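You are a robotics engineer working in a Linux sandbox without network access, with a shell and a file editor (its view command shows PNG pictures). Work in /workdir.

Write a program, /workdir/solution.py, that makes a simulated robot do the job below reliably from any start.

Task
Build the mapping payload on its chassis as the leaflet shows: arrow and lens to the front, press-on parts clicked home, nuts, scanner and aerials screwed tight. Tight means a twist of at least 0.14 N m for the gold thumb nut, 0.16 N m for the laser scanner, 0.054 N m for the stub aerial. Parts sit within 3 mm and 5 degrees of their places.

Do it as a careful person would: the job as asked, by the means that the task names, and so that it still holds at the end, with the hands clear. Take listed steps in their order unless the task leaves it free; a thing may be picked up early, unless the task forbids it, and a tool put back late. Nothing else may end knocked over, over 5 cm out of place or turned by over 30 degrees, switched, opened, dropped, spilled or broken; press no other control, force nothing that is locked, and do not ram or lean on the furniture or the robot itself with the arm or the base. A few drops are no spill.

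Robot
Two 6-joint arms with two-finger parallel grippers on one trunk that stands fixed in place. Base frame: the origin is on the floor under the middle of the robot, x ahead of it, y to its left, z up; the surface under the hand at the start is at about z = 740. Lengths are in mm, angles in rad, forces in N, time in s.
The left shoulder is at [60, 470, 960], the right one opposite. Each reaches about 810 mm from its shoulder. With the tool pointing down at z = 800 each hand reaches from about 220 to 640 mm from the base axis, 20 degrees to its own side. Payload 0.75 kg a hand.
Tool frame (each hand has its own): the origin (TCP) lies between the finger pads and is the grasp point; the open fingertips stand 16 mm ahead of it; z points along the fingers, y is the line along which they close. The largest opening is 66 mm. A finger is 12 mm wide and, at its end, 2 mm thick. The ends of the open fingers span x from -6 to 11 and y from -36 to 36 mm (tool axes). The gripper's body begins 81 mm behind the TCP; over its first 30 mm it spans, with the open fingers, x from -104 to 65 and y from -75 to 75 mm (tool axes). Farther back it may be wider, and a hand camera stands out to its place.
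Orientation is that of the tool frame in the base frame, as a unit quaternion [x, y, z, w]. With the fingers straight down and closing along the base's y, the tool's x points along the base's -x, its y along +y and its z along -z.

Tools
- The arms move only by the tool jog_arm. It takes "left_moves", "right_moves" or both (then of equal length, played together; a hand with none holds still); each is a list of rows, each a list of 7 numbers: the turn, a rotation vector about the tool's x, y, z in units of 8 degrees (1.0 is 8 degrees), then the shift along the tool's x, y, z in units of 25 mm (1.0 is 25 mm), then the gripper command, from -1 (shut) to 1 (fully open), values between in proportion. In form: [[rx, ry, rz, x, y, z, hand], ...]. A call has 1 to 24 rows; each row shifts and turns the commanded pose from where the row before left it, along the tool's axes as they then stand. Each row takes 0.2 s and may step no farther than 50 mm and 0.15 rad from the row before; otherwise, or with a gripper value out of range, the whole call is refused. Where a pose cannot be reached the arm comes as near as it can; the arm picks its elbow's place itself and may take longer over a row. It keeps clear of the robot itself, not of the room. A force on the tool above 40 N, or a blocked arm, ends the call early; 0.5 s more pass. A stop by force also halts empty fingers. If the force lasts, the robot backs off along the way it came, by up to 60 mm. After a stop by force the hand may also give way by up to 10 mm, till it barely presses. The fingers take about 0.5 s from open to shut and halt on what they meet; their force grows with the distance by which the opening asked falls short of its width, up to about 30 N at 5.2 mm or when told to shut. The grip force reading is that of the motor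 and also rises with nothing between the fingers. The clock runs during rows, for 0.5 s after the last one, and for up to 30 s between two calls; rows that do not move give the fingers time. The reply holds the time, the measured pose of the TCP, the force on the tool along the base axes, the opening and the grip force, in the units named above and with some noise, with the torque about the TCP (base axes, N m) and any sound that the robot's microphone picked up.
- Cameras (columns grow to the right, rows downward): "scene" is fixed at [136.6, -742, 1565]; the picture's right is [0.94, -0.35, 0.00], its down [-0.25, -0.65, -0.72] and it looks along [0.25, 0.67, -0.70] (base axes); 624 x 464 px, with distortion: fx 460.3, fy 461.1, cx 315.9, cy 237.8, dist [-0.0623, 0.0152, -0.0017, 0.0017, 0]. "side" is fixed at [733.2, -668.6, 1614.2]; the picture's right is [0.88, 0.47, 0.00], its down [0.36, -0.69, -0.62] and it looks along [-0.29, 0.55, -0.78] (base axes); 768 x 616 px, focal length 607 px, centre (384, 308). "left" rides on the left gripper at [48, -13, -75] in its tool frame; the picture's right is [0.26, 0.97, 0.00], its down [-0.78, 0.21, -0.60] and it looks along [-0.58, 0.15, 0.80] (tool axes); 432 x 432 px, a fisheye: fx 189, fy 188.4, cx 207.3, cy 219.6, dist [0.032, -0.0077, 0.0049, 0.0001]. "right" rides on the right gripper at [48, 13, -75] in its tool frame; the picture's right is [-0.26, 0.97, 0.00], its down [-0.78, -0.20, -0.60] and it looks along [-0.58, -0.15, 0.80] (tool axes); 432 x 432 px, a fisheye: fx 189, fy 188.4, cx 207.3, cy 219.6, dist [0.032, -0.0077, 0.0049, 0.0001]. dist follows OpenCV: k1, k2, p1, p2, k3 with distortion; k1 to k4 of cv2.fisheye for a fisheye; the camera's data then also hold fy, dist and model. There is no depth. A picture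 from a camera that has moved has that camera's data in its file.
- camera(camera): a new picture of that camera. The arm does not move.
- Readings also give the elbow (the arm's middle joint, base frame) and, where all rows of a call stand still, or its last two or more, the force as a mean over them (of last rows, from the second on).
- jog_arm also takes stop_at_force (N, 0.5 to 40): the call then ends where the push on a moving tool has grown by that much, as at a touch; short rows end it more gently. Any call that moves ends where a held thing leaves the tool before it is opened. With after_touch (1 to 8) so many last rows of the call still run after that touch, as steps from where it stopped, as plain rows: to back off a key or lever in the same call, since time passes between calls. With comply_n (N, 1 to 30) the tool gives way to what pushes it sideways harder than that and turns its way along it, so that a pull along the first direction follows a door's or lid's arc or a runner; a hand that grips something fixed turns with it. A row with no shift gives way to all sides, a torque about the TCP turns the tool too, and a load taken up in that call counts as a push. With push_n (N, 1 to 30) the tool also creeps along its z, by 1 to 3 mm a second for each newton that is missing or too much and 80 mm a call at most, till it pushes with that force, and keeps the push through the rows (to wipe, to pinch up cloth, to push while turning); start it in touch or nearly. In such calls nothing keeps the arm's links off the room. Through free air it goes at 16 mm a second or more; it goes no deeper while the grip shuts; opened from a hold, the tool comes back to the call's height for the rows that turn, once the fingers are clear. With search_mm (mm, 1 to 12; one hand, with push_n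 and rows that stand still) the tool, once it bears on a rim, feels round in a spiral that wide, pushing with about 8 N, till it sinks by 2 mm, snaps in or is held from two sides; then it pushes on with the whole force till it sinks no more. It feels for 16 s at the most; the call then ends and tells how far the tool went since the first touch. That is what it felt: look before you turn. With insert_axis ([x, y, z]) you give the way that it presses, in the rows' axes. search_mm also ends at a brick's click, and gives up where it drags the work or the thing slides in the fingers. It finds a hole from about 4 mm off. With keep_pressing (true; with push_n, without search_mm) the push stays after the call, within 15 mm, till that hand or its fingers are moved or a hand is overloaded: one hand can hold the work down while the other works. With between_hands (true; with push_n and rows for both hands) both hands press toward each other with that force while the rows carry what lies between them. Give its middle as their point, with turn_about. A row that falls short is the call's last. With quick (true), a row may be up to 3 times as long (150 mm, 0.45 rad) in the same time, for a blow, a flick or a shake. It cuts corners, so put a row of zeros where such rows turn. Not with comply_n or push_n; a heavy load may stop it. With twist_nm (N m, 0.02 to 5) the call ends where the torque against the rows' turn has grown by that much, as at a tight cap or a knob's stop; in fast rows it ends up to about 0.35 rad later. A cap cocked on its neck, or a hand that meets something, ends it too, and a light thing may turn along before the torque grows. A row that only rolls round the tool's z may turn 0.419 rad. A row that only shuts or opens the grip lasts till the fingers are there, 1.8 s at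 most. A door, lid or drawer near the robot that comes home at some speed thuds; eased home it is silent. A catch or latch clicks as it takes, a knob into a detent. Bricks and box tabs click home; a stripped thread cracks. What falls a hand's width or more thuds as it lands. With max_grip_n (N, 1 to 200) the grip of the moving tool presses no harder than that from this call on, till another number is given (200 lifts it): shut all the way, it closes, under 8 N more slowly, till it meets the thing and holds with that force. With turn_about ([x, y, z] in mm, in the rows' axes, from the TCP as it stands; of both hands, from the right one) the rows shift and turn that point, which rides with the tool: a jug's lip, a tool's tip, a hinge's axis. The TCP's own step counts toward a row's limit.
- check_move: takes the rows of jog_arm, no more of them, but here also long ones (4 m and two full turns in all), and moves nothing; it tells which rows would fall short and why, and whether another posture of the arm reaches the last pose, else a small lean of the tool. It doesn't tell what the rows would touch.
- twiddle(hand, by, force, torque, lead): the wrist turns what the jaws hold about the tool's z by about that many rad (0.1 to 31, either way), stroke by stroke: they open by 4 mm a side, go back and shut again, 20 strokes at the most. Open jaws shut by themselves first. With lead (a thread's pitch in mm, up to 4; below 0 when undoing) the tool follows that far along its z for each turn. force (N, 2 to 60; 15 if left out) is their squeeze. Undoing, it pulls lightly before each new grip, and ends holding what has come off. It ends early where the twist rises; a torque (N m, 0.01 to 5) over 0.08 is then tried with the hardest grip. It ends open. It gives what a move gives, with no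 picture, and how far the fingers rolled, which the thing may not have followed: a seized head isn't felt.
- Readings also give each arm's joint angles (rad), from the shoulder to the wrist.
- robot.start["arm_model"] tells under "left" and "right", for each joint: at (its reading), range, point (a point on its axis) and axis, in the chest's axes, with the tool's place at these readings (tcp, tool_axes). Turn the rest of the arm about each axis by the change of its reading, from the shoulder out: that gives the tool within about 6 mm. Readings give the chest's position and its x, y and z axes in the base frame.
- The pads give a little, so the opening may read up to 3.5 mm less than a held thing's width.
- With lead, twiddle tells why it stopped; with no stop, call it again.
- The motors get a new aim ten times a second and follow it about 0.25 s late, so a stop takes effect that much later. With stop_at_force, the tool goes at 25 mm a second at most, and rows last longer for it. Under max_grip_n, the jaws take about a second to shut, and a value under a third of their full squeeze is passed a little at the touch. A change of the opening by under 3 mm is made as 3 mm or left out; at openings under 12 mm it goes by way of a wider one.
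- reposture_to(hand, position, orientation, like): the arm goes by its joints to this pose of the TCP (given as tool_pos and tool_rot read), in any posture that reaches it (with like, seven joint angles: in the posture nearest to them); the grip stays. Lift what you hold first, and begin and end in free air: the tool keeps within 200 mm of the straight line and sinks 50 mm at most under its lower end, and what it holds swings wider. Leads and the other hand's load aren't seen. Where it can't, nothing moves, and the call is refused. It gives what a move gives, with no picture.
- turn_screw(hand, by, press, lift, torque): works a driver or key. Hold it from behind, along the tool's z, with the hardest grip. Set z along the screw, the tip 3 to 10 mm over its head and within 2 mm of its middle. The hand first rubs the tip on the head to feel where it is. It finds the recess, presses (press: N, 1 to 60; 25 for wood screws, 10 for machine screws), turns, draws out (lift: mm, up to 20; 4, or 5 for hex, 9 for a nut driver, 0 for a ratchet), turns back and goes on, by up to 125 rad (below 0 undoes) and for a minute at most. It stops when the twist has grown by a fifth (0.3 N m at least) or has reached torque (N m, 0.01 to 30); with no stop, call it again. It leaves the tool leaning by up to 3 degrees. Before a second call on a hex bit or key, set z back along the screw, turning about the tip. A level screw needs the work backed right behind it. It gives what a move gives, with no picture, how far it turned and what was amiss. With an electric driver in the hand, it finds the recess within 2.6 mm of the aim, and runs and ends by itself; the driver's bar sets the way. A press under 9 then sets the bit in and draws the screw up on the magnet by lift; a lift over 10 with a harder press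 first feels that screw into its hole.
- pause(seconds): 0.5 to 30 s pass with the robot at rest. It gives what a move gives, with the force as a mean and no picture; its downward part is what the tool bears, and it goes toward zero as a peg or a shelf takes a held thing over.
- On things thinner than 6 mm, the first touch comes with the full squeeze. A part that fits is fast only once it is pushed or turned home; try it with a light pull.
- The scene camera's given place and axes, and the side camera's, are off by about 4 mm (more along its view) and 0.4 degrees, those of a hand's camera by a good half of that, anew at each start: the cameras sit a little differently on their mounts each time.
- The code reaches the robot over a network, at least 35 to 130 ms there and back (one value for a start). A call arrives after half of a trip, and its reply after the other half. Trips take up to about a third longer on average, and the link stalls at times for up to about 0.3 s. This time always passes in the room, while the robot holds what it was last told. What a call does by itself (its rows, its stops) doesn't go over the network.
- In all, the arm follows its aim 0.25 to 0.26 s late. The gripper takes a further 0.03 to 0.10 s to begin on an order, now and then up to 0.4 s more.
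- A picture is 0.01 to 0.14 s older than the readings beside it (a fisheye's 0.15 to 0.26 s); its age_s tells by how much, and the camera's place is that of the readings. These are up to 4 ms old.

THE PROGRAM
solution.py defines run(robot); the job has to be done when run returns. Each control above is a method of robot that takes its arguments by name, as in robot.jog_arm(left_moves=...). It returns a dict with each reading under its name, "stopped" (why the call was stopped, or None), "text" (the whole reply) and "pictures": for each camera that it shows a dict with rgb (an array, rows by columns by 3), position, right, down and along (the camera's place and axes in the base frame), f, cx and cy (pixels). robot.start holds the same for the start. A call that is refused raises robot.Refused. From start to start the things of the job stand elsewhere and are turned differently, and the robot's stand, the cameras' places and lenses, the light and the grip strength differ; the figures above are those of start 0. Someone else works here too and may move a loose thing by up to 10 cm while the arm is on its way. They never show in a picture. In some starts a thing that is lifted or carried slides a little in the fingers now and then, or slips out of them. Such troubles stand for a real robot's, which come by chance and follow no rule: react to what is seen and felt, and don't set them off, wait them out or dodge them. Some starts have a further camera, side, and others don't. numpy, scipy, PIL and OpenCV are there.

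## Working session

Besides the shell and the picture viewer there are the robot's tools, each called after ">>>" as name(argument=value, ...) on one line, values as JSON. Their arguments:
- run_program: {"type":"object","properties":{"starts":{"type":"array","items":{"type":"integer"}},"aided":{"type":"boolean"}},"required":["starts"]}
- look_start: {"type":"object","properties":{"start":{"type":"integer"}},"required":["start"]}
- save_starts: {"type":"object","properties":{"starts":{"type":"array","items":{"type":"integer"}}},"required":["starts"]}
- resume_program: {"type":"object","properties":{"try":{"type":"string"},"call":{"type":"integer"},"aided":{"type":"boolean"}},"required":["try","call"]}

Start 0 reads:
clock: 0.0
left_tool_pos: [361.6, 211.1, 1017.7]
left_tool_rot: [0.001, 1.0, 0.004, -0.004]
left_force: [0.3, 0.9, -0.1]
left_ft_torque: [0.01, 0.03, -0.02]
left_finger_gap: 66.0
left_finger_force: 0.1
left_joint angles: [0.71, 0.141, 0.0, 1.532, 0.0, 1.48, 0.709]
left_elbow: [136.9, 403.8, 1249.0]
right_tool_pos: [281.4, -70.7, 1046.0]
right_tool_rot: [0.0, 1.0, -0.005, -0.003]
right_force: [-0.2, 0.4, 0.2]
right_ft_torque: [0.0, 0.04, -0.03]
right_finger_gap: 66.0
right_finger_force: 0.1
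right_joint angles: [1.065, 0.354, 0.0, 1.133, 0.0, 1.667, 1.063]
right_elbow: [138.1, -330.1, 1220.9]
chest position: [-0.2, -0.1, 960.0]
chest axes: [[1.0, 0.0, 0.0], [0.0, 1.0, 0.0], [0.0, 0.0, 1.0]]
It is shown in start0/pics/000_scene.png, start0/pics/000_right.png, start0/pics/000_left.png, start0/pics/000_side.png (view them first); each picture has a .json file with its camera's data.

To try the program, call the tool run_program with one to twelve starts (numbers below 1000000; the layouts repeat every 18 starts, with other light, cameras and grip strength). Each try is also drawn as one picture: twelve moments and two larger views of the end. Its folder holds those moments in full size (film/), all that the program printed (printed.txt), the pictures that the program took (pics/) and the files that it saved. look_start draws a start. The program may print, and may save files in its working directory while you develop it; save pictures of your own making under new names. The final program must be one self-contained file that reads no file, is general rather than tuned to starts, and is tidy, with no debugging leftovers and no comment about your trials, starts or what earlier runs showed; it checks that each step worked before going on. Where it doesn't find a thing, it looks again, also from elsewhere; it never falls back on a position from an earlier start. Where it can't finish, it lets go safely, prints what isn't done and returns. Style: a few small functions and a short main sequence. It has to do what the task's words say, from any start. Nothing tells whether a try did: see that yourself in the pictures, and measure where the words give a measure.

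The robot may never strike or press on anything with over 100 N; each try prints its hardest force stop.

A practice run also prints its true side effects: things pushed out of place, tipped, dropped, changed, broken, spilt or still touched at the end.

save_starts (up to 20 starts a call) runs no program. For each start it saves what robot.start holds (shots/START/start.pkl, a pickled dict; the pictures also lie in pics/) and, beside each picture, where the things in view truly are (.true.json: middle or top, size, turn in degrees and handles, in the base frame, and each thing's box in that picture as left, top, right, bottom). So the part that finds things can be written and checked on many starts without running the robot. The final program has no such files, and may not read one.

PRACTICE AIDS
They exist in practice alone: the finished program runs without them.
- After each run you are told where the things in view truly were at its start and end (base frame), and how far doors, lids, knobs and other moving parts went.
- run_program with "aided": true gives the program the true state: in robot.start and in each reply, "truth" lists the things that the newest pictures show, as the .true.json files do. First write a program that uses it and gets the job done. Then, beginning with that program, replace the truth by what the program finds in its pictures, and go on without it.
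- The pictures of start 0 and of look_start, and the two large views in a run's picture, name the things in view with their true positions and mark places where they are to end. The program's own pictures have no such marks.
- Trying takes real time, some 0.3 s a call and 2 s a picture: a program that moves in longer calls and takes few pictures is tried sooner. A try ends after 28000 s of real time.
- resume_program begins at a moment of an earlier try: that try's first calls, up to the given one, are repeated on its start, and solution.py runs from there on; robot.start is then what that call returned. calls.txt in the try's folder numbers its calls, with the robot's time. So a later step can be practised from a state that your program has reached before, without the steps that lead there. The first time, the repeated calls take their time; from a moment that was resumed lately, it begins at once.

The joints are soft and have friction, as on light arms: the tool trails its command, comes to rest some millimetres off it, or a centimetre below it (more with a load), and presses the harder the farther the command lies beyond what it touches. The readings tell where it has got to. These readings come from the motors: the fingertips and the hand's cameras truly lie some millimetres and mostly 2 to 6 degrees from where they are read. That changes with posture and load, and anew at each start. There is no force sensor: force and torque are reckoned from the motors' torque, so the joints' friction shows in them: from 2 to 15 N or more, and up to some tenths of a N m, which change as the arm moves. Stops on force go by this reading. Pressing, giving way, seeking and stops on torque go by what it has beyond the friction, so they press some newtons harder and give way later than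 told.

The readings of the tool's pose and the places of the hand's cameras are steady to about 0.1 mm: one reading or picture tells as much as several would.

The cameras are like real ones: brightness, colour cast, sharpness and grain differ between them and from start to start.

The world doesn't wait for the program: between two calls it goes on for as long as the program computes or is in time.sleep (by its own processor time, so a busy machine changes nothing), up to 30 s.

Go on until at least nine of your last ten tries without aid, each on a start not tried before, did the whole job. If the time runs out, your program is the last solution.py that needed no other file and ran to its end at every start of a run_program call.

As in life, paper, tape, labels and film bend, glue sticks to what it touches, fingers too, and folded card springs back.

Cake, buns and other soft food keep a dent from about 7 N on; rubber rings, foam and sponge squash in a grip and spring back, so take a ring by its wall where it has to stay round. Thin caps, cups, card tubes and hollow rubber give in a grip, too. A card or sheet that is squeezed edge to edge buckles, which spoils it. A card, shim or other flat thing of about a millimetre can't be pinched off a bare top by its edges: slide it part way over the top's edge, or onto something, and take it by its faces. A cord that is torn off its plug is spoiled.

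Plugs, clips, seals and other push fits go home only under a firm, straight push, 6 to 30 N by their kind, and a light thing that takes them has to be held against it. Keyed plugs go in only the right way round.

```bash
cd /workdir; ls -laR . | head -50; for f in start0/pics/*.json; do echo $f; cat $f; echo; done; nproc; free -g; python3 -V; python3 -c "import cv2, scipy, numpy; print(cv2.__version__, scipy.__version__, numpy.__version__)"; pip list 2>/dev/null
```

```text
.:
total 16
drwxr-xr-x  4 agent agent 4096 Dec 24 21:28 .
drwxr-xr-x 22 root  root  4096 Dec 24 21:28 ..
drwxr-xr-x  2 agent agent 4096 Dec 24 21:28 pics
drwxr-xr-x  3 agent agent 4096 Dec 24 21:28 start0

./pics:
total 8
drwxr-xr-x 2 agent agent 4096 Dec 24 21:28 .
drwxr-xr-x 4 agent agent 4096 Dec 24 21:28 ..

./start0:
total 12
drwxr-xr-x 3 agent agent 4096 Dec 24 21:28 .
drwxr-xr-x 4 agent agent 4096 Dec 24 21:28 ..
drwxr-xr-x 2 agent agent 4096 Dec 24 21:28 pics

./start0/pics:
total 1464
drwxr-xr-x 2 agent agent   4096 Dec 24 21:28 .
drwxr-xr-x 3 agent agent   4096 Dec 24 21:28 ..
-rw-r--r-- 1 agent agent    271 Jan  1  1970 000_left.json
-rw-r--r-- 1 agent agent 267512 Jan  1  1970 000_left.png
-rw-r--r-- 1 agent agent    273 Jan  1  1970 000_right.json
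-rw-r--r-- 1 agent agent 231593 Jan  1  1970 000_right.png
-rw-r--r-- 1 agent agent    276 Jan  1  1970 000_scene.json
-rw-r--r-- 1 agent agent 389635 Jan  1  1970 000_scene.png
-rw-r--r-- 1 agent agent    196 Jan  1  1970 000_side.json
-rw-r--r-- 1 agent agent 575882 Jan  1  1970 000_side.png
start0/pics/000_left.json
{"position": [314.8, 197.9, 1092.6], "right": [-0.2548, 0.9669, 0.0112], "down": [0.7809, 0.1989, 0.5921], "along": [0.5703, 0.1597, -0.8058], "f": 189.0, "cx": 207.3, "cy": 219.6, "fy": 188.4, "dist": [0.032, -0.0077, 0.0049, 0.0001], "model": "fisheye", "age_s": 0.239}
start0/pics/000_right.json
{"position": [233.8, -57.1, 1120.7], "right": [0.2557, 0.9667, -0.0117], "down": [0.7788, -0.1988, 0.5949], "along": [0.5727, -0.1613, -0.8037], "f": 189.0, "cx": 207.3, "cy": 219.6, "fy": 188.4, "dist": [0.032, -0.0077, 0.0049, 0.0001], "model": "fisheye", "age_s": 0.231}
start0/pics/000_scene.json
{"position": [136.6, -742.0, 1565.0], "right": [0.9363, -0.3511, 0.0], "down": [-0.2454, -0.6544, -0.7153], "along": [0.2511, 0.6697, -0.6989], "f": 460.3, "cx": 315.9, "cy": 237.8, "fy": 461.1, "dist": [-0.0623, 0.0152, -0.0017, 0.0017, 0], "model": "radial", "age_s": 0.036}
start0/pics/000_side.json
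{"position": [733.2, -668.6, 1614.2], "right": [0.8845, 0.4665, 0.0], "down": [0.3649, -0.6919, -0.6231], "along": [-0.2906, 0.5511, -0.7822], "f": 607.3, "cx": 384.0, "cy": 308.0, "age_s": 0.021}
2
               total        used        free      shared  buff/cache   available
Mem:               3           0           3           0           0           3
Swap:              0           0           0
Python 3.13.15
4.12.0 1.16.1 2.3.5
```

View /workdir/start0/pics/000_scene.png

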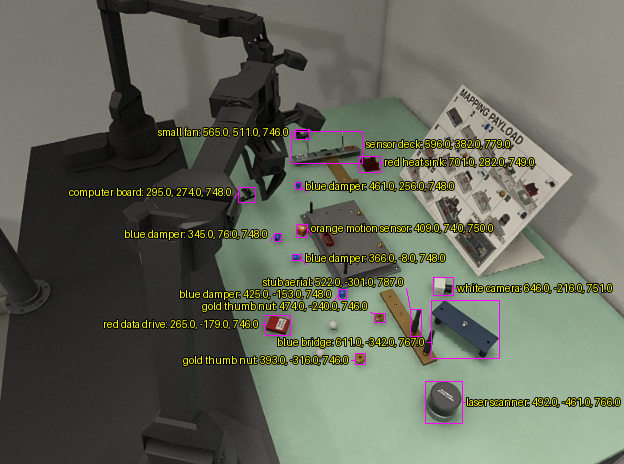

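View /workdir/start0/pics/000_side.png

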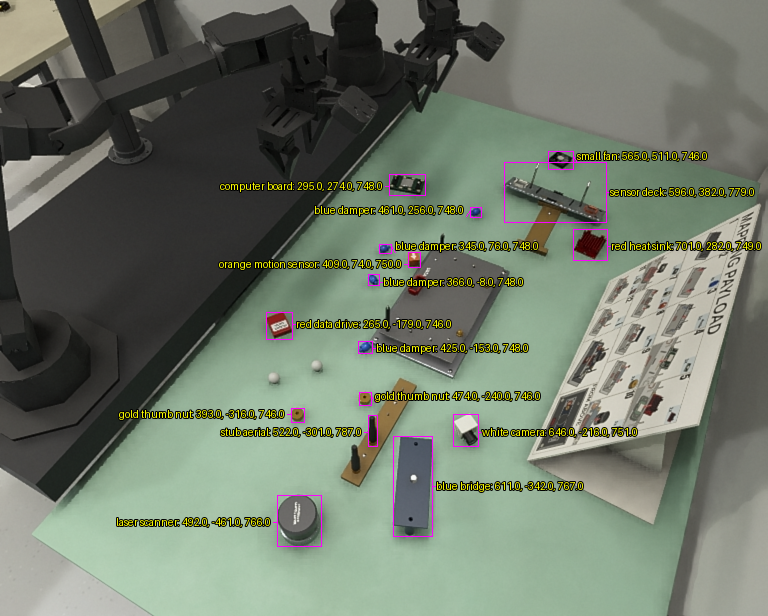

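View /workdir/start0/pics/000_left.png

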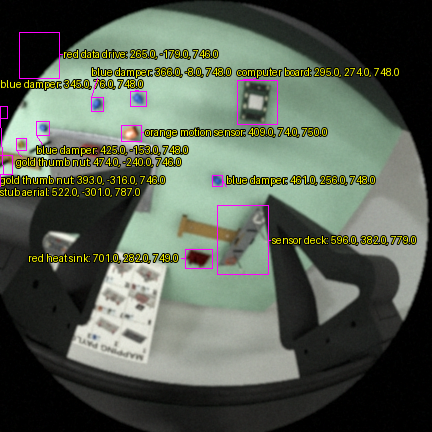

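View /workdir/start0/pics/000_right.png

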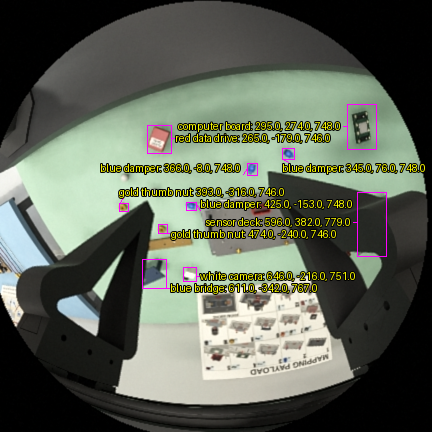

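>>> save_starts(starts=[0,1,2,3,4,5,6,7,8,9,10,11,12,13,14,15,16,17])

```text
shots/0: start.pkl, pics/000_scene.true.json, pics/000_right.true.json, pics/000_left.true.json, pics/000_side.true.json
shots/1: start.pkl, pics/000_scene.true.json, pics/000_right.true.json, pics/000_left.true.json, pics/000_side.true.json
shots/2: start.pkl, pics/000_scene.true.json, pics/000_right.true.json, pics/000_left.true.json, pics/000_side.true.json
shots/3: start.pkl, pics/000_scene.true.json, pics/000_right.true.json, pics/000_left.true.json, pics/000_side.true.json
shots/4: start.pkl, pics/000_scene.true.json, pics/000_right.true.json, pics/000_left.true.json, pics/000_side.true.json
shots/5: start.pkl, pics/000_scene.true.json, pics/000_right.true.json, pics/000_left.true.json, pics/000_side.true.json
shots/6: start.pkl, pics/000_scene.true.json, pics/000_right.true.json, pics/000_left.true.json, pics/000_side.true.json
shots/7: start.pkl, pics/000_scene.true.json, pics/000_right.true.json, pics/000_left.true.json, pics/000_side.true.json
shots/8: start.pkl, pics/000_scene.true.json, pics/000_right.true.json, pics/000_left.true.json, pics/000_side.true.json
shots/9: start.pkl, pics/000_scene.true.json, pics/000_right.true.json, pics/000_left.true.json, pics/000_side.true.json
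shots/10: start.pkl, pics/000_scene.true.json, pics/000_right.true.json, pics/000_left.true.json, pics/000_side.true.json
shots/11: start.pkl, pics/000_scene.true.json, pics/000_right.true.json, pics/000_left.true.json, pics/000_side.true.json
shots/12: start.pkl, pics/000_scene.true.json, pics/000_right.true.json, pics/000_left.true.json, pics/000_side.true.json
shots/13: start.pkl, pics/000_scene.true.json, pics/000_right.true.json, pics/000_left.true.json, pics/000_side.true.json
shots/14: start.pkl, pics/000_scene.true.json, pics/000_right.true.json, pics/000_left.true.json, pics/000_side.true.json
shots/15: start.pkl, pics/000_scene.true.json, pics/000_right.true.json, pics/000_left.true.json, pics/000_side.true.json
shots/16: start.pkl, pics/000_scene.true.json, pics/000_right.true.json, pics/000_left.true.json, pics/000_side.true.json
shots/17: start.pkl, pics/000_scene.true.json, pics/000_right.true.json, pics/000_left.true.json, pics/000_side.true.json
```

```bash
cd /workdir; ls -R shots/0; cat shots/0/pics/000_side.true.json; echo; python3 -c "
import pickle
d=pickle.load(open('shots/0/start.pkl','rb'))
for k,v in d.items():
    if k=='pictures':
        for c,p in v.items(): print(c,{a:(b.shape if hasattr(b,'shape') else b) for a,b in p.items()})
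    else: print(k,v)
"
```

```text
shots/0:
pics
start.pkl

shots/0/pics:
000_left.json
000_left.png
000_left.true.json
000_right.json
000_right.png
000_right.true.json
000_scene.json
000_scene.png
000_scene.true.json
000_side.json
000_side.png
000_side.true.json
{"time_s": 0.0, "things": [{"name": "sensor deck", "centre": [596.0, 382.0, 779.0], "size": [212.0, 58.0, 63.0], "yaw": 176.0, "tilt": 18, "foot_top_z": [740.0, 818.0], "box": [504, 162, 606, 222]}, {"name": "red heat sink", "centre": [701.0, 282.0, 749.0], "size": [62.0, 46.0, 18.0], "yaw": 84.0, "tilt": 0, "foot_top_z": [740.0, 758.0], "box": [573, 229, 607, 260]}, {"name": "orange motion sensor", "centre": [409.0, 74.0, 750.0], "size": [20.0, 22.0, 20.0], "yaw": 35.0, "tilt": 0, "foot_top_z": [740.0, 760.0], "box": [408, 252, 420, 267]}, {"name": "blue bridge", "centre": [611.0, -342.0, 767.0], "size": [132.0, 48.0, 54.0], "yaw": 112.0, "tilt": 0, "foot_top_z": [740.0, 794.0], "box": [393, 436, 432, 536]}, {"name": "blue damper", "centre": [461.0, 256.0, 748.0], "size": [16.0, 16.0, 22.0], "yaw": 61.0, "tilt": 90, "foot_top_z": [740.0, 756.0], "box": [470, 207, 481, 217]}, {"name": "blue damper", "centre": [345.0, 76.0, 748.0], "size": [16.0, 16.0, 22.0], "yaw": -128.0, "tilt": 90, "foot_top_z": [740.0, 756.0], "box": [379, 244, 391, 253]}, {"name": "blue damper", "centre": [366.0, -8.0, 748.0], "size": [16.0, 16.0, 22.0], "yaw": 154.0, "tilt": 90, "foot_top_z": [740.0, 756.0], "box": [368, 274, 379, 285]}, {"name": "blue damper", "centre": [425.0, -153.0, 748.0], "size": [16.0, 16.0, 22.0], "yaw": 68.0, "tilt": 90, "foot_top_z": [740.0, 756.0], "box": [358, 341, 372, 353]}, {"name": "computer board", "centre": [295.0, 274.0, 748.0], "size": [70.0, 45.0, 17.0], "yaw": -167.0, "tilt": 0, "foot_top_z": [740.0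, 757.0], "box": [389, 174, 425, 195]}, {"name": "small fan", "centre": [565.0, 511.0, 746.0], "size": [40.0, 40.0, 12.0], "yaw": 76.0, "tilt": 0, "foot_top_z": [740.0, 752.0], "box": [548, 151, 573, 169]}, {"name": "white camera", "centre": [646.0, -216.0, 751.0], "size": [22.0, 40.0, 30.0], "yaw": -41.0, "tilt": 90, "foot_top_z": [740.0, 762.0], "box": [453, 414, 478, 446]}, {"name": "gold thumb nut", "centre": [474.0, -240.0, 746.0], "size": [20.0, 20.0, 13.0], "yaw": -82.0, "tilt": 0, "foot_top_z": [740.0, 753.0], "box": [359, 392, 371, 405]}, {"name": "gold thumb nut", "centre": [393.0, -316.0, 746.0], "size": [20.0, 20.0, 13.0], "yaw": -82.0, "tilt": 0, "foot_top_z": [740.0, 753.0], "box": [291, 408, 304, 422]}, {"name": "laser scanner", "centre": [492.0, -461.0, 766.0], "size": [56.0, 56.0, 52.0], "yaw": -62.0, "tilt": 0, "foot_top_z": [740.0, 792.0], "box": [277, 495, 321, 546]}, {"name": "red data drive", "centre": [265.0, -179.0, 746.0], "size": [34.0, 12.0, 44.0], "yaw": 53.0, "tilt": 90, "foot_top_z": [740.0, 752.0], "box": [266, 312, 292, 339]}, {"name": "stub aerial", "centre": [522.0, -301.0, 787.0], "size": [14.0, 14.0, 78.0], "yaw": -90.0, "tilt": 0, "foot_top_z": [748.0, 826.0], "box": [368, 415, 377, 446]}]}
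stopped None
text clock: 0.0
left_tool_pos: [361.6, 211.1, 1017.7]
left_tool_rot: [0.001, 1.0, 0.004, -0.004]
left_force: [0.3, 0.9, -0.1]
left_ft_torque: [0.01, 0.03, -0.02]
left_finger_gap: 66.0
left_finger_force: 0.1
left_joint angles: [0.71, 0.141, 0.0, 1.532, 0.0, 1.48, 0.709]
left_elbow: [136.9, 403.8, 1249.0]
right_tool_pos: [281.4, -70.7, 1046.0]
right_tool_rot: [0.0, 1.0, -0.005, -0.003]
right_force: [-0.2, 0.4, 0.2]
right_ft_torque: [0.0, 0.04, -0.03]
right_finger_gap: 66.0
right_finger_force: 0.1
right_joint angles: [1.065, 0.354, 0.0, 1.133, 0.0, 1.667, 1.063]
right_elbow: [138.1, -330.1, 1220.9]
chest position: [-0.2, -0.1, 960.0]
chest axes: [[1.0, 0.0, 0.0], [0.0, 1.0, 0.0], [0.0, 0.0, 1.0]]
clock 0.0
left_tool_pos [361.6, 211.1, 1017.7]
left_tool_rot [0.001, 1.0, 0.004, -0.004]
left_force [0.3, 0.9, -0.1]
left_ft_torque [0.01, 0.03, -0.02]
left_finger_gap 66.0
left_finger_force 0.1
left_joint angles [0.71, 0.141, 0.0, 1.532, 0.0, 1.48, 0.709]
left_elbow [136.9, 403.8, 1249.0]
right_tool_pos [281.4, -70.7, 1046.0]
right_tool_rot [0.0, 1.0, -0.005, -0.003]
right_force [-0.2, 0.4, 0.2]
right_ft_torque [0.0, 0.04, -0.03]
right_finger_gap 66.0
right_finger_force 0.1
right_joint angles [1.065, 0.354, 0.0, 1.133, 0.0, 1.667, 1.063]
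right_elbow [138.1, -330.1, 1220.9]
chest position [-0.2, -0.1, 960.0]
chest axes [[1.0, 0.0, 0.0], [0.0, 1.0, 0.0], [0.0, 0.0, 1.0]]
scene {'position': (3,), 'right': (3,), 'down': (3,), 'along': (3,), 'f': 460.3, 'cx': 315.9, 'cy': 237.8, 'fy': 461.1, 'dist': (5,), 'model': 'radial', 'age_s': 0.036, 'rgb': (464, 624, 3)}
right {'position': (3,), 'right': (3,), 'down': (3,), 'along': (3,), 'f': 189.0, 'cx': 207.3, 'cy': 219.6, 'fy': 188.4, 'dist': (4,), 'model': 'fisheye', 'age_s': 0.231, 'rgb': (432, 432, 3)}
left {'position': (3,), 'right': (3,), 'down': (3,), 'along': (3,), 'f': 189.0, 'cx': 207.3, 'cy': 219.6, 'fy': 188.4, 'dist': (4,), 'model': 'fisheye', 'age_s': 0.239, 'rgb': (432, 432, 3)}
side {'position': (3,), 'right': (3,), 'down': (3,), 'along': (3,), 'f': 607.3, 'cx': 384.0, 'cy': 308.0, 'age_s': 0.021, 'rgb': (616, 768, 3)}
arm_model {'left': {'at': [0.70983, 0.14155, 0.0, 1.5331, -0.0007, 1.47934, 0.70791], 'range': [[-3.05433, 3.05433], [-1.81514, 1.22173], [0.0, 0.0], [0.03491, 3.10669], [-3.05433, 3.05433], [-1.8326, 2.19911], [-3.05433, 3.05433]], 'point': [[60.0, 470.0, -48.0], [60.0, 470.0, 0.0], [60.0, 470.0, 0.0], [136.8, 404.0, 288.6], [287.7, 274.3, 267.8], [363.1, 209.5, 257.5], [362.2, 210.4, 152.7]], 'axis': [[0.0, 0.0, -1.0], [0.6517, 0.7585, 0.0], [0.0, 0.0, 0.0], [0.6517, 0.7585, 0.0], [-0.7544, 0.6482, 0.1038], [0.6518, 0.7584, 0.0006], [0.0091, -0.0086, 0.9999]], 'slides': [False, False, False, False, False, False, False], 'tcp': [361.4, 211.2, 57.7], 'tool_axes': [[-1.0, 0.0011, 0.0083], [0.0012, 1.0, 0.0086], [-0.0083, 0.0086, -0.9999]]}, 'right': {'at': [1.06465, 0.355, 0.0, 1.1322, -0.0007, 1.66696, 1.0636], 'range': [[-3.05433, 3.05433], [-1.81514, 1.22173], [0.0, 0.0], [0.03491, 3.10669], [-3.05433, 3.05433], [-1.8326, 2.19911], [-3.05433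, 3.05433]], 'point': [[60.0, -470.0, -48.1], [60.0, -470.0, 0.0], [60.0, -470.0, 0.0], [137.6, -330.0, 260.6], [234.2, -155.7, 277.3], [282.5, -68.5, 285.6], [282.0, -69.7, 180.9]], 'axis': [[0.0, 0.0, 1.0], [-0.8746, 0.4848, 0.0], [0.0, 0.0, 0.0], [-0.8746, 0.4848, 0.0], [0.4831, 0.8716, 0.0835], [-0.8746, 0.4848, -0.0006], [-0.0056, -0.0113, -0.9999]], 'slides': [False, False, False, False, False, False, False], 'tcp': [281.5, -70.8, 85.9], 'tool_axes': [[-1.0, -0.0002, 0.0048], [-0.0003, 0.9999, -0.0113], [-0.0048, -0.0113, -0.9999]]}}
```

View /workdir/shots/0/pics/000_side.png

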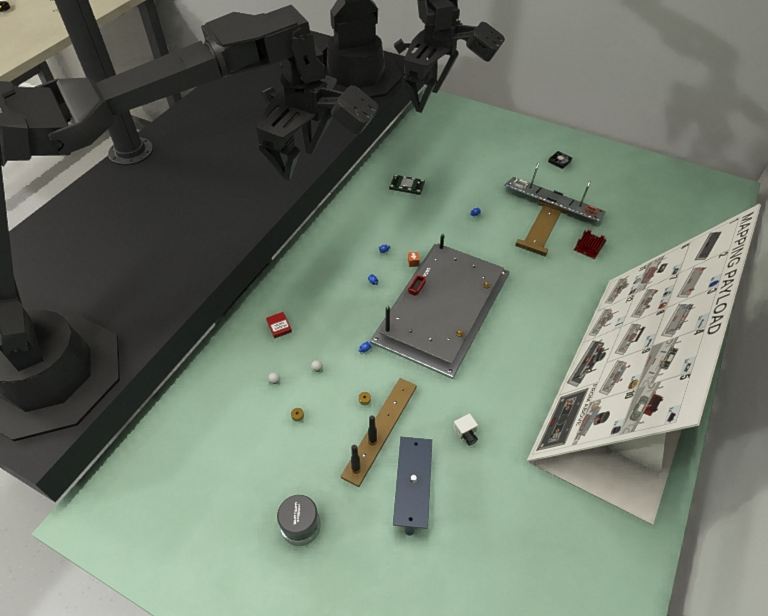

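```bash
cd /workdir; cat > /workdir/an0.py <<'E'
import json,glob,pickle
for s in range(18):
    d=pickle.load(open(f'shots/{s}/start.pkl','rb'))
    print('START',s,list(d['pictures']), d['left_tool_pos'],d['right_tool_pos'],d['chest position'])
    th={}
    for c in ['scene','side','left','right']:
        try: j=json.load(open(f'shots/{s}/pics/000_{c}.true.json'))
        except: continue
        for t in j['things']:
            th[(t['name'],tuple(t['centre']))]=t
    for k in sorted(th):
        t=th[k]; print('   ',t['name'],t['centre'],t['size'],t['yaw'],t['tilt'],t['foot_top_z'], [x for x in t if x not in('name','centre','size','yaw','tilt','foot_top_z','box')])
E
python3 an0.py | head -130
```

```text
START 0 ['scene', 'right', 'left', 'side'] [361.6, 211.1, 1017.7] [281.4, -70.7, 1046.0] [-0.2, -0.1, 960.0]
    blue bridge [611.0, -342.0, 767.0] [132.0, 48.0, 54.0] 112.0 0 [740.0, 794.0] []
    blue damper [345.0, 76.0, 748.0] [16.0, 16.0, 22.0] -128.0 90 [740.0, 756.0] []
    blue damper [366.0, -8.0, 748.0] [16.0, 16.0, 22.0] 154.0 90 [740.0, 756.0] []
    blue damper [425.0, -153.0, 748.0] [16.0, 16.0, 22.0] 68.0 90 [740.0, 756.0] []
    blue damper [461.0, 256.0, 748.0] [16.0, 16.0, 22.0] 61.0 90 [740.0, 756.0] []
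    computer board [295.0, 274.0, 748.0] [70.0, 45.0, 17.0] -167.0 0 [740.0, 757.0] []
    gold thumb nut [393.0, -316.0, 746.0] [20.0, 20.0, 13.0] -82.0 0 [740.0, 753.0] []
    gold thumb nut [474.0, -240.0, 746.0] [20.0, 20.0, 13.0] -82.0 0 [740.0, 753.0] []
    laser scanner [492.0, -461.0, 766.0] [56.0, 56.0, 52.0] -62.0 0 [740.0, 792.0] []
    orange motion sensor [409.0, 74.0, 750.0] [20.0, 22.0, 20.0] 35.0 0 [740.0, 760.0] []
    red data drive [265.0, -179.0, 746.0] [34.0, 12.0, 44.0] 53.0 90 [740.0, 752.0] []
    red heat sink [701.0, 282.0, 749.0] [62.0, 46.0, 18.0] 84.0 0 [740.0, 758.0] []
    sensor deck [596.0, 382.0, 779.0] [212.0, 58.0, 63.0] 176.0 18 [740.0, 818.0] []
    small fan [565.0, 511.0, 746.0] [40.0, 40.0, 12.0] 76.0 0 [740.0, 752.0] []
    stub aerial [522.0, -301.0, 787.0] [14.0, 14.0, 78.0] -90.0 0 [748.0, 826.0] []
    white camera [646.0, -216.0, 751.0] [22.0, 40.0, 30.0] -41.0 90 [740.0, 762.0] []
START 1 ['scene', 'right', 'left', 'side'] [324.1, 142.3, 1012.2] [331.4, -124.3, 992.4] [0.1, 0.0, 959.9]
    blue bridge [377.0, -148.0, 767.0] [132.0, 48.0, 54.0] 67.0 0 [740.0, 794.0] []
    blue damper [349.0, 279.0, 748.0] [16.0, 16.0, 22.0] -82.0 90 [740.0, 756.0] []
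    blue damper [364.0, 103.0, 748.0] [16.0, 16.0, 22.0] 94.0 90 [740.0, 756.0] []
    blue damper [384.0, -50.0, 748.0] [16.0, 16.0, 22.0] -142.0 90 [740.0, 756.0] []
    blue damper [436.0, 357.0, 748.0] [16.0, 16.0, 22.0] -174.0 90 [740.0, 756.0] []
    computer board [685.0, 318.0, 748.0] [70.0, 45.0, 17.0] 123.0 0 [740.0, 757.0] []
    gold thumb nut [338.0, -292.0, 746.0] [20.0, 20.0, 13.0] -78.0 0 [740.0, 753.0] []
    gold thumb nut [557.0, -257.0, 746.0] [20.0, 20.0, 13.0] -92.0 0 [740.0, 753.0] []
    laser scanner [489.0, -527.0, 766.0] [56.0, 56.0, 52.0] -106.0 0 [740.0, 792.0] []
    orange motion sensor [430.0, 233.0, 750.0] [20.0, 22.0, 20.0] 6.0 0 [740.0, 760.0] []
    red data drive [350.0, -382.0, 746.0] [34.0, 12.0, 44.0] 132.0 90 [740.0, 752.0] []
    red heat sink [469.0, 446.0, 749.0] [62.0, 46.0, 18.0] 113.0 0 [740.0, 758.0] []
    sensor deck [564.0, 70.0, 779.0] [212.0, 58.0, 63.0] -6.0 0 [748.0, 811.0] []
    small fan [524.0, 155.0, 746.0] [40.0, 40.0, 12.0] -169.0 0 [740.0, 752.0] []
    stub aerial [522.0, -351.0, 787.0] [14.0, 14.0, 78.0] -90.0 0 [748.0, 826.0] []
    white camera [673.0, -276.0, 751.0] [22.0, 40.0, 30.0] 106.0 90 [740.0, 762.0] []
START 2 ['scene', 'right', 'left', 'side'] [335.1, 114.9, 1038.5] [324.3, -141.3, 1015.5] [-0.3, -0.1, 960.1]
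    blue bridge [515.0, -225.0, 767.0] [132.0, 48.0, 54.0] -17.0 0 [740.0, 794.0] []
    blue damper [226.0, 288.0, 748.0] [16.0, 16.0, 22.0] -71.0 90 [740.0, 756.0] []
    blue damper [316.0, 40.0, 748.0] [16.0, 16.0, 22.0] -49.0 90 [740.0, 756.0] []
    blue damper [575.0, -96.0, 748.0] [16.0, 16.0, 22.0] 69.0 90 [740.0, 756.0] []
    blue damper [604.0, 188.0, 748.0] [16.0, 16.0, 22.0] -56.0 90 [740.0, 756.0] []
    computer board [448.0, 141.0, 748.0] [70.0, 45.0, 17.0] -138.0 0 [740.0, 757.0] []
    gold thumb nut [317.0, -286.0, 746.0] [20.0, 20.0, 13.0] -103.0 0 [740.0, 753.0] []
    gold thumb nut [331.0, -359.0, 746.0] [20.0, 20.0, 13.0] 157.0 0 [740.0, 753.0] []
    laser scanner [529.0, -458.0, 766.0] [56.0, 56.0, 52.0] -96.0 0 [740.0, 792.0] []
    orange motion sensor [477.0, 432.0, 750.0] [20.0, 22.0, 20.0] 46.0 0 [740.0, 760.0] []
    red data drive [240.0, -28.0, 746.0] [34.0, 12.0, 44.0] 117.0 90 [740.0, 752.0] []
    red heat sink [270.0, 201.0, 749.0] [62.0, 46.0, 18.0] -88.0 0 [740.0, 758.0] []
    sensor deck [559.0, 369.0, 779.0] [212.0, 58.0, 63.0] 92.0 4 [740.0, 818.0] []
    small fan [473.0, 236.0, 746.0] [40.0, 40.0, 12.0] -163.0 0 [740.0, 752.0] []
    stub aerial [472.0, -351.0, 787.0] [14.0, 14.0, 78.0] -90.0 0 [748.0, 826.0] []
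    white camera [384.0, -285.0, 751.0] [22.0, 40.0, 30.0] -112.0 90 [740.0, 762.0] []
START 3 ['scene', 'right', 'left', 'side'] [332.1, 123.1, 1052.7] [327.3, -135.7, 1035.5] [-0.1, -0.0, 960.1]
    blue bridge [638.0, -205.0, 767.0] [132.0, 48.0, 54.0] 111.0 0 [740.0, 794.0] []
    blue damper [349.0, 8.0, 748.0] [16.0, 16.0, 22.0] 141.0 90 [740.0, 756.0] []
    blue damper [373.0, 75.0, 748.0] [16.0, 16.0, 22.0] -79.0 90 [740.0, 756.0] []
    blue damper [388.0, 247.0, 748.0] [16.0, 16.0, 22.0] 62.0 90 [740.0, 756.0] []
    blue damper [449.0, -40.0, 748.0] [16.0, 16.0, 22.0] 56.0 90 [740.0, 756.0] []
    computer board [494.0, 253.0, 748.0] [70.0, 45.0, 17.0] -99.0 0 [740.0, 757.0] []
    gold thumb nut [461.0, -389.0, 746.0] [20.0, 20.0, 13.0] -91.0 0 [740.0, 753.0] []
    gold thumb nut [483.0, -237.0, 746.0] [20.0, 20.0, 13.0] -118.0 0 [740.0, 753.0] []
    laser scanner [558.0, -437.0, 766.0] [56.0, 56.0, 52.0] -92.0 0 [740.0, 792.0] []
    orange motion sensor [593.0, 242.0, 750.0] [20.0, 22.0, 20.0] -127.0 0 [740.0, 760.0] []
    red data drive [394.0, -182.0, 746.0] [34.0, 12.0, 44.0] 173.0 90 [740.0, 752.0] []
    red heat sink [425.0, 143.0, 749.0] [62.0, 46.0, 18.0] 92.0 0 [740.0, 758.0] []
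    sensor deck [699.0, 217.0, 780.0] [212.0, 58.0, 63.0] -103.0 21 [740.0, 820.0] []
    small fan [440.0, 472.0, 746.0] [40.0, 40.0, 12.0] 31.0 0 [740.0, 752.0] []
    stub aerial [572.0, -301.0, 787.0] [14.0, 14.0, 78.0] -90.0 0 [748.0, 826.0] []
    white camera [411.0, -291.0, 751.0] [22.0, 40.0, 30.0] 78.0 90 [740.0, 762.0] []
START 4 ['scene', 'right', 'left', 'side'] [321.9, 147.3, 1049.1] [344.8, -78.6, 990.9] [-0.1, 0.1, 960.0]
    blue bridge [605.0, -198.0, 767.0] [132.0, 48.0, 54.0] 15.0 0 [740.0, 794.0] []
    blue damper [248.0, 115.0, 748.0] [16.0, 16.0, 22.0] 93.0 90 [740.0, 756.0] []
    blue damper [353.0, -23.0, 748.0] [16.0, 16.0, 22.0] 70.0 90 [740.0, 756.0] []
    blue damper [383.0, 193.0, 748.0] [16.0, 16.0, 22.0] -128.0 90 [740.0, 756.0] []
    blue damper [474.0, 162.0, 748.0] [16.0, 16.0, 22.0] -79.0 90 [740.0, 756.0] []
    computer board [421.0, 278.0, 748.0] [70.0, 45.0, 17.0] 91.0 0 [740.0, 757.0] []
    gold thumb nut [437.0, -343.0, 746.0] [20.0, 20.0, 13.0] -127.0 0 [740.0, 753.0] []
    gold thumb nut [573.0, -291.0, 746.0] [20.0, 20.0, 13.0] -115.0 0 [740.0, 753.0] []
    laser scanner [556.0, -424.0, 766.0] [56.0, 56.0, 52.0] -93.0 0 [740.0, 792.0] []
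    orange motion sensor [433.0, 177.0, 750.0] [20.0, 22.0, 20.0] 42.0 0 [740.0, 760.0] []
    red data drive [474.0, -166.0, 746.0] [34.0, 12.0, 44.0] 43.0 90 [740.0, 752.0] []
    red heat sink [299.0, 46.0, 749.0] [62.0, 46.0, 18.0] -67.0 0 [740.0, 758.0] []
    sensor deck [601.0, 413.0, 780.0] [212.0, 58.0, 63.0] 104.0 4 [740.0, 819.0] []
    small fan [433.0, 360.0, 746.0] [40.0, 40.0, 12.0] 145.0 0 [740.0, 752.0] []
    stub aerial [522.0, -301.0, 787.0] [14.0, 14.0, 78.0] -90.0 0 [748.0, 826.0] []
    white camera [292.0, -371.0, 751.0] [22.0, 40.0, 30.0] 159.0 90 [740.0, 762.0] []
START 5 ['scene', 'right', 'left', 'side'] [300.4, 188.5, 1100.3] [341.7, -91.1, 991.0] [-0.0, 0.0, 959.8]
    blue bridge [580.0, -388.0, 767.0] [132.0, 48.0, 54.0] 177.0 0 [740.0, 794.0] []
    blue damper [286.0, -111.0, 748.0] [16.0, 16.0, 22.0] -52.0 90 [740.0, 756.0] []
    blue damper [353.0, 283.0, 748.0] [16.0, 16.0, 22.0] 11.0 90 [740.0, 756.0] []
    blue damper [479.0, 286.0, 748.0] [16.0, 16.0, 22.0] 4.0 90 [740.0, 756.0] []
    blue damper [563.0, 376.0, 748.0] [16.0, 16.0, 22.0] -157.0 90 [740.0, 756.0] []
    computer board [304.0, 4.0, 748.0] [70.0, 45.0, 17.0] -106.0 0 [740.0, 757.0] []
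    gold thumb nut [337.0, -372.0, 746.0] [20.0, 20.0, 13.0] -96.0 0 [740.0, 753.0] []
    gold thumb nut [431.0, -270.0, 746.0] [20.0, 20.0, 13.0] -97.0 0 [740.0, 753.0] []
    laser scanner [496.0, -502.0, 766.0] [56.0, 56.0, 52.0] -126.0 0 [740.0, 792.0] []
    orange motion sensor [383.0, 324.0, 750.0] [20.0, 22.0, 20.0] -22.0 0 [740.0, 760.0] []
    red data drive [373.0, -248.0, 746.0] [34.0, 12.0, 44.0] 0.0 90 [740.0, 752.0] []
    red heat sink [307.0, 165.0, 749.0] [62.0, 46.0, 18.0] -165.0 0 [740.0, 758.0] []
    sensor deck [631.0, 209.0, 774.0] [212.0, 58.0, 63.0] -177.0 1 [740.0, 808.0] []
    small fan [591.0, 463.0, 746.0] [40.0, 40.0, 12.0] 144.0 0 [740.0, 752.0] []
    stub aerial [472.0, -351.0, 787.0] [14.0, 14.0, 78.0] -90.0 0 [748.0, 826.0] []
    white camera [547.0, -208.0, 751.0] [22.0, 40.0, 30.0] 30.0 90 [740.0, 762.0] []
START 6 ['scene', 'right', 'left', 'side'] [283.5, 59.1, 1048.4] [302.9, -183.5, 1115.5] [0.0, -0.2, 960.1]
    blue bridge [615.0, -339.0, 767.0] [132.0, 48.0, 54.0] 81.0 0 [740.0, 794.0] []
    blue damper [307.0, 114.0, 748.0] [16.0, 16.0, 22.0] 92.0 90 [740.0, 756.0] []
    blue damper [428.0, 405.0, 748.0] [16.0, 16.0, 22.0] 98.0 90 [740.0, 756.0] []
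    blue damper [565.0, 84.0, 748.0] [16.0, 16.0, 22.0] 10.0 90 [740.0, 756.0] []
    blue damper [609.0, 41.0, 748.0] [16.0, 16.0, 22.0] -172.0 90 [740.0, 756.0] []
    computer board [308.0, -38.0, 748.0] [70.0, 45.0, 17.0] 19.0 0 [740.0, 757.0] []
    gold thumb nut [324.0, -261.0, 746.0] [20.0, 20.0, 13.0] -121.0 0 [740.0, 753.0] []
    gold thumb nut [421.0, -224.0, 746.0] [20.0, 20.0, 13.0] 168.0 0 [740.0, 753.0] []
    laser scanner [317.0, -329.0, 766.0] [56.0, 56.0, 52.0] -58.0 0 [740.0, 792.0] []
    orange motion sensor [434.0, 271.0, 750.0] [20.0, 22.0, 20.0] 25.0 0 [740.0, 760.0] []
    red data drive [238.0, -430.0, 746.0] [34.0, 12.0, 44.0] -52.0 90 [740.0, 752.0] []
    red heat sink [341.0, 262.0, 749.0] [62.0, 46.0, 18.0] 42.0 0 [740.0, 758.0] []
    sensor deck [616.0, 322.0, 771.0] [212.0, 58.0, 63.0] 89.0 0 [740.0, 803.0] []
    small fan [228.0, 120.0, 746.0] [40.0, 40.0, 12.0] -96.0 0 [740.0, 752.0] []
    stub aerial [472.0, -301.0, 787.0] [14.0, 14.0, 78.0] -90.0 0 [748.0, 826.0] []
    white camera [513.0, -322.0, 751.0] [22.0, 40.0, 30.0] -97.0 90 [740.0, 762.0] []
START 7 ['scene', 'right', 'left', 'side'] [451.6, 380.6, 1015.0] [289.1, -23.7, 1036.4] [0.0, 0.1, 960.1]
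    blue bridge [583.0, -105.0, 767.0] [132.0, 48.0, 54.0] -150.0 0 [740.0, 794.0] []
    blue damper [305.0, 509.0, 748.0] [16.0, 16.0, 22.0] -104.0 90 [740.0, 756.0] []
    blue damper [397.0, 507.0, 748.0] [16.0, 16.0, 22.0] -32.0 90 [740.0, 756.0] []
    blue damper [511.0, 536.0, 748.0] [16.0, 16.0, 22.0] -68.0 90 [740.0, 756.0] []
    blue damper [574.0, 222.0, 748.0] [16.0, 16.0, 22.0] -179.0 90 [740.0, 756.0] []
    computer board [334.0, 294.0, 748.0] [70.0, 45.0, 17.0] -140.0 0 [740.0, 757.0] []
    gold thumb nut [353.0, -289.0, 746.0] [20.0, 20.0, 13.0] -122.0 0 [740.0, 753.0] []
    gold thumb nut [443.0, -147.0, 746.0] [20.0, 20.0, 13.0] -96.0 0 [740.0, 753.0] []
    laser scanner [445.0, -405.0, 766.0] [56.0, 56.0, 52.0] -61.0 0 [740.0, 792.0] []
    orange motion sensor [415.0, 222.0, 750.0] [20.0, 22.0, 20.0] -8.0 0 [740.0, 760.0] []Traceback (most recent call last):
  File "/workdir/an0.py", line 12, in <module>
    t=th[k]; print('   ',t['name'],t['centre'],t['size'],t['yaw'],t['tilt'],t['foot_top_z'], [x for x in t if x not in('name','centre','size','yaw','tilt','foot_top_z','box')])
             ~~~~~^^^^^^^^^^^^^^^^^^^^^^^^^^^^^^^^^^^^^^^^^^^^^^^^^^^^^^^^^^^^^^^^^^^^^^^^^^^^^^^^^^^^^^^^^^^^^^^^^^^^^^^^^^^^^^^^^^^^^^^^^^^^^^^^^^^^^^^^^^^^^^^^^^^^^^^^^^^^^^
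BrokenPipeError: [Errno 32] Broken pipe
```

```bash
cd /workdir; mkdir -p v; python3 -c "
from PIL import Image
ims=[Image.open(f'shots/{s}/pics/000_side.png') for s in range(1,7)]
W=Image.new('RGB',(768*3,616*2))
for i,im in enumerate(ims): W.paste(im,((i%3)*768,(i//3)*616))
W.save('v/m.png')
"
```

```text
(no output)
```

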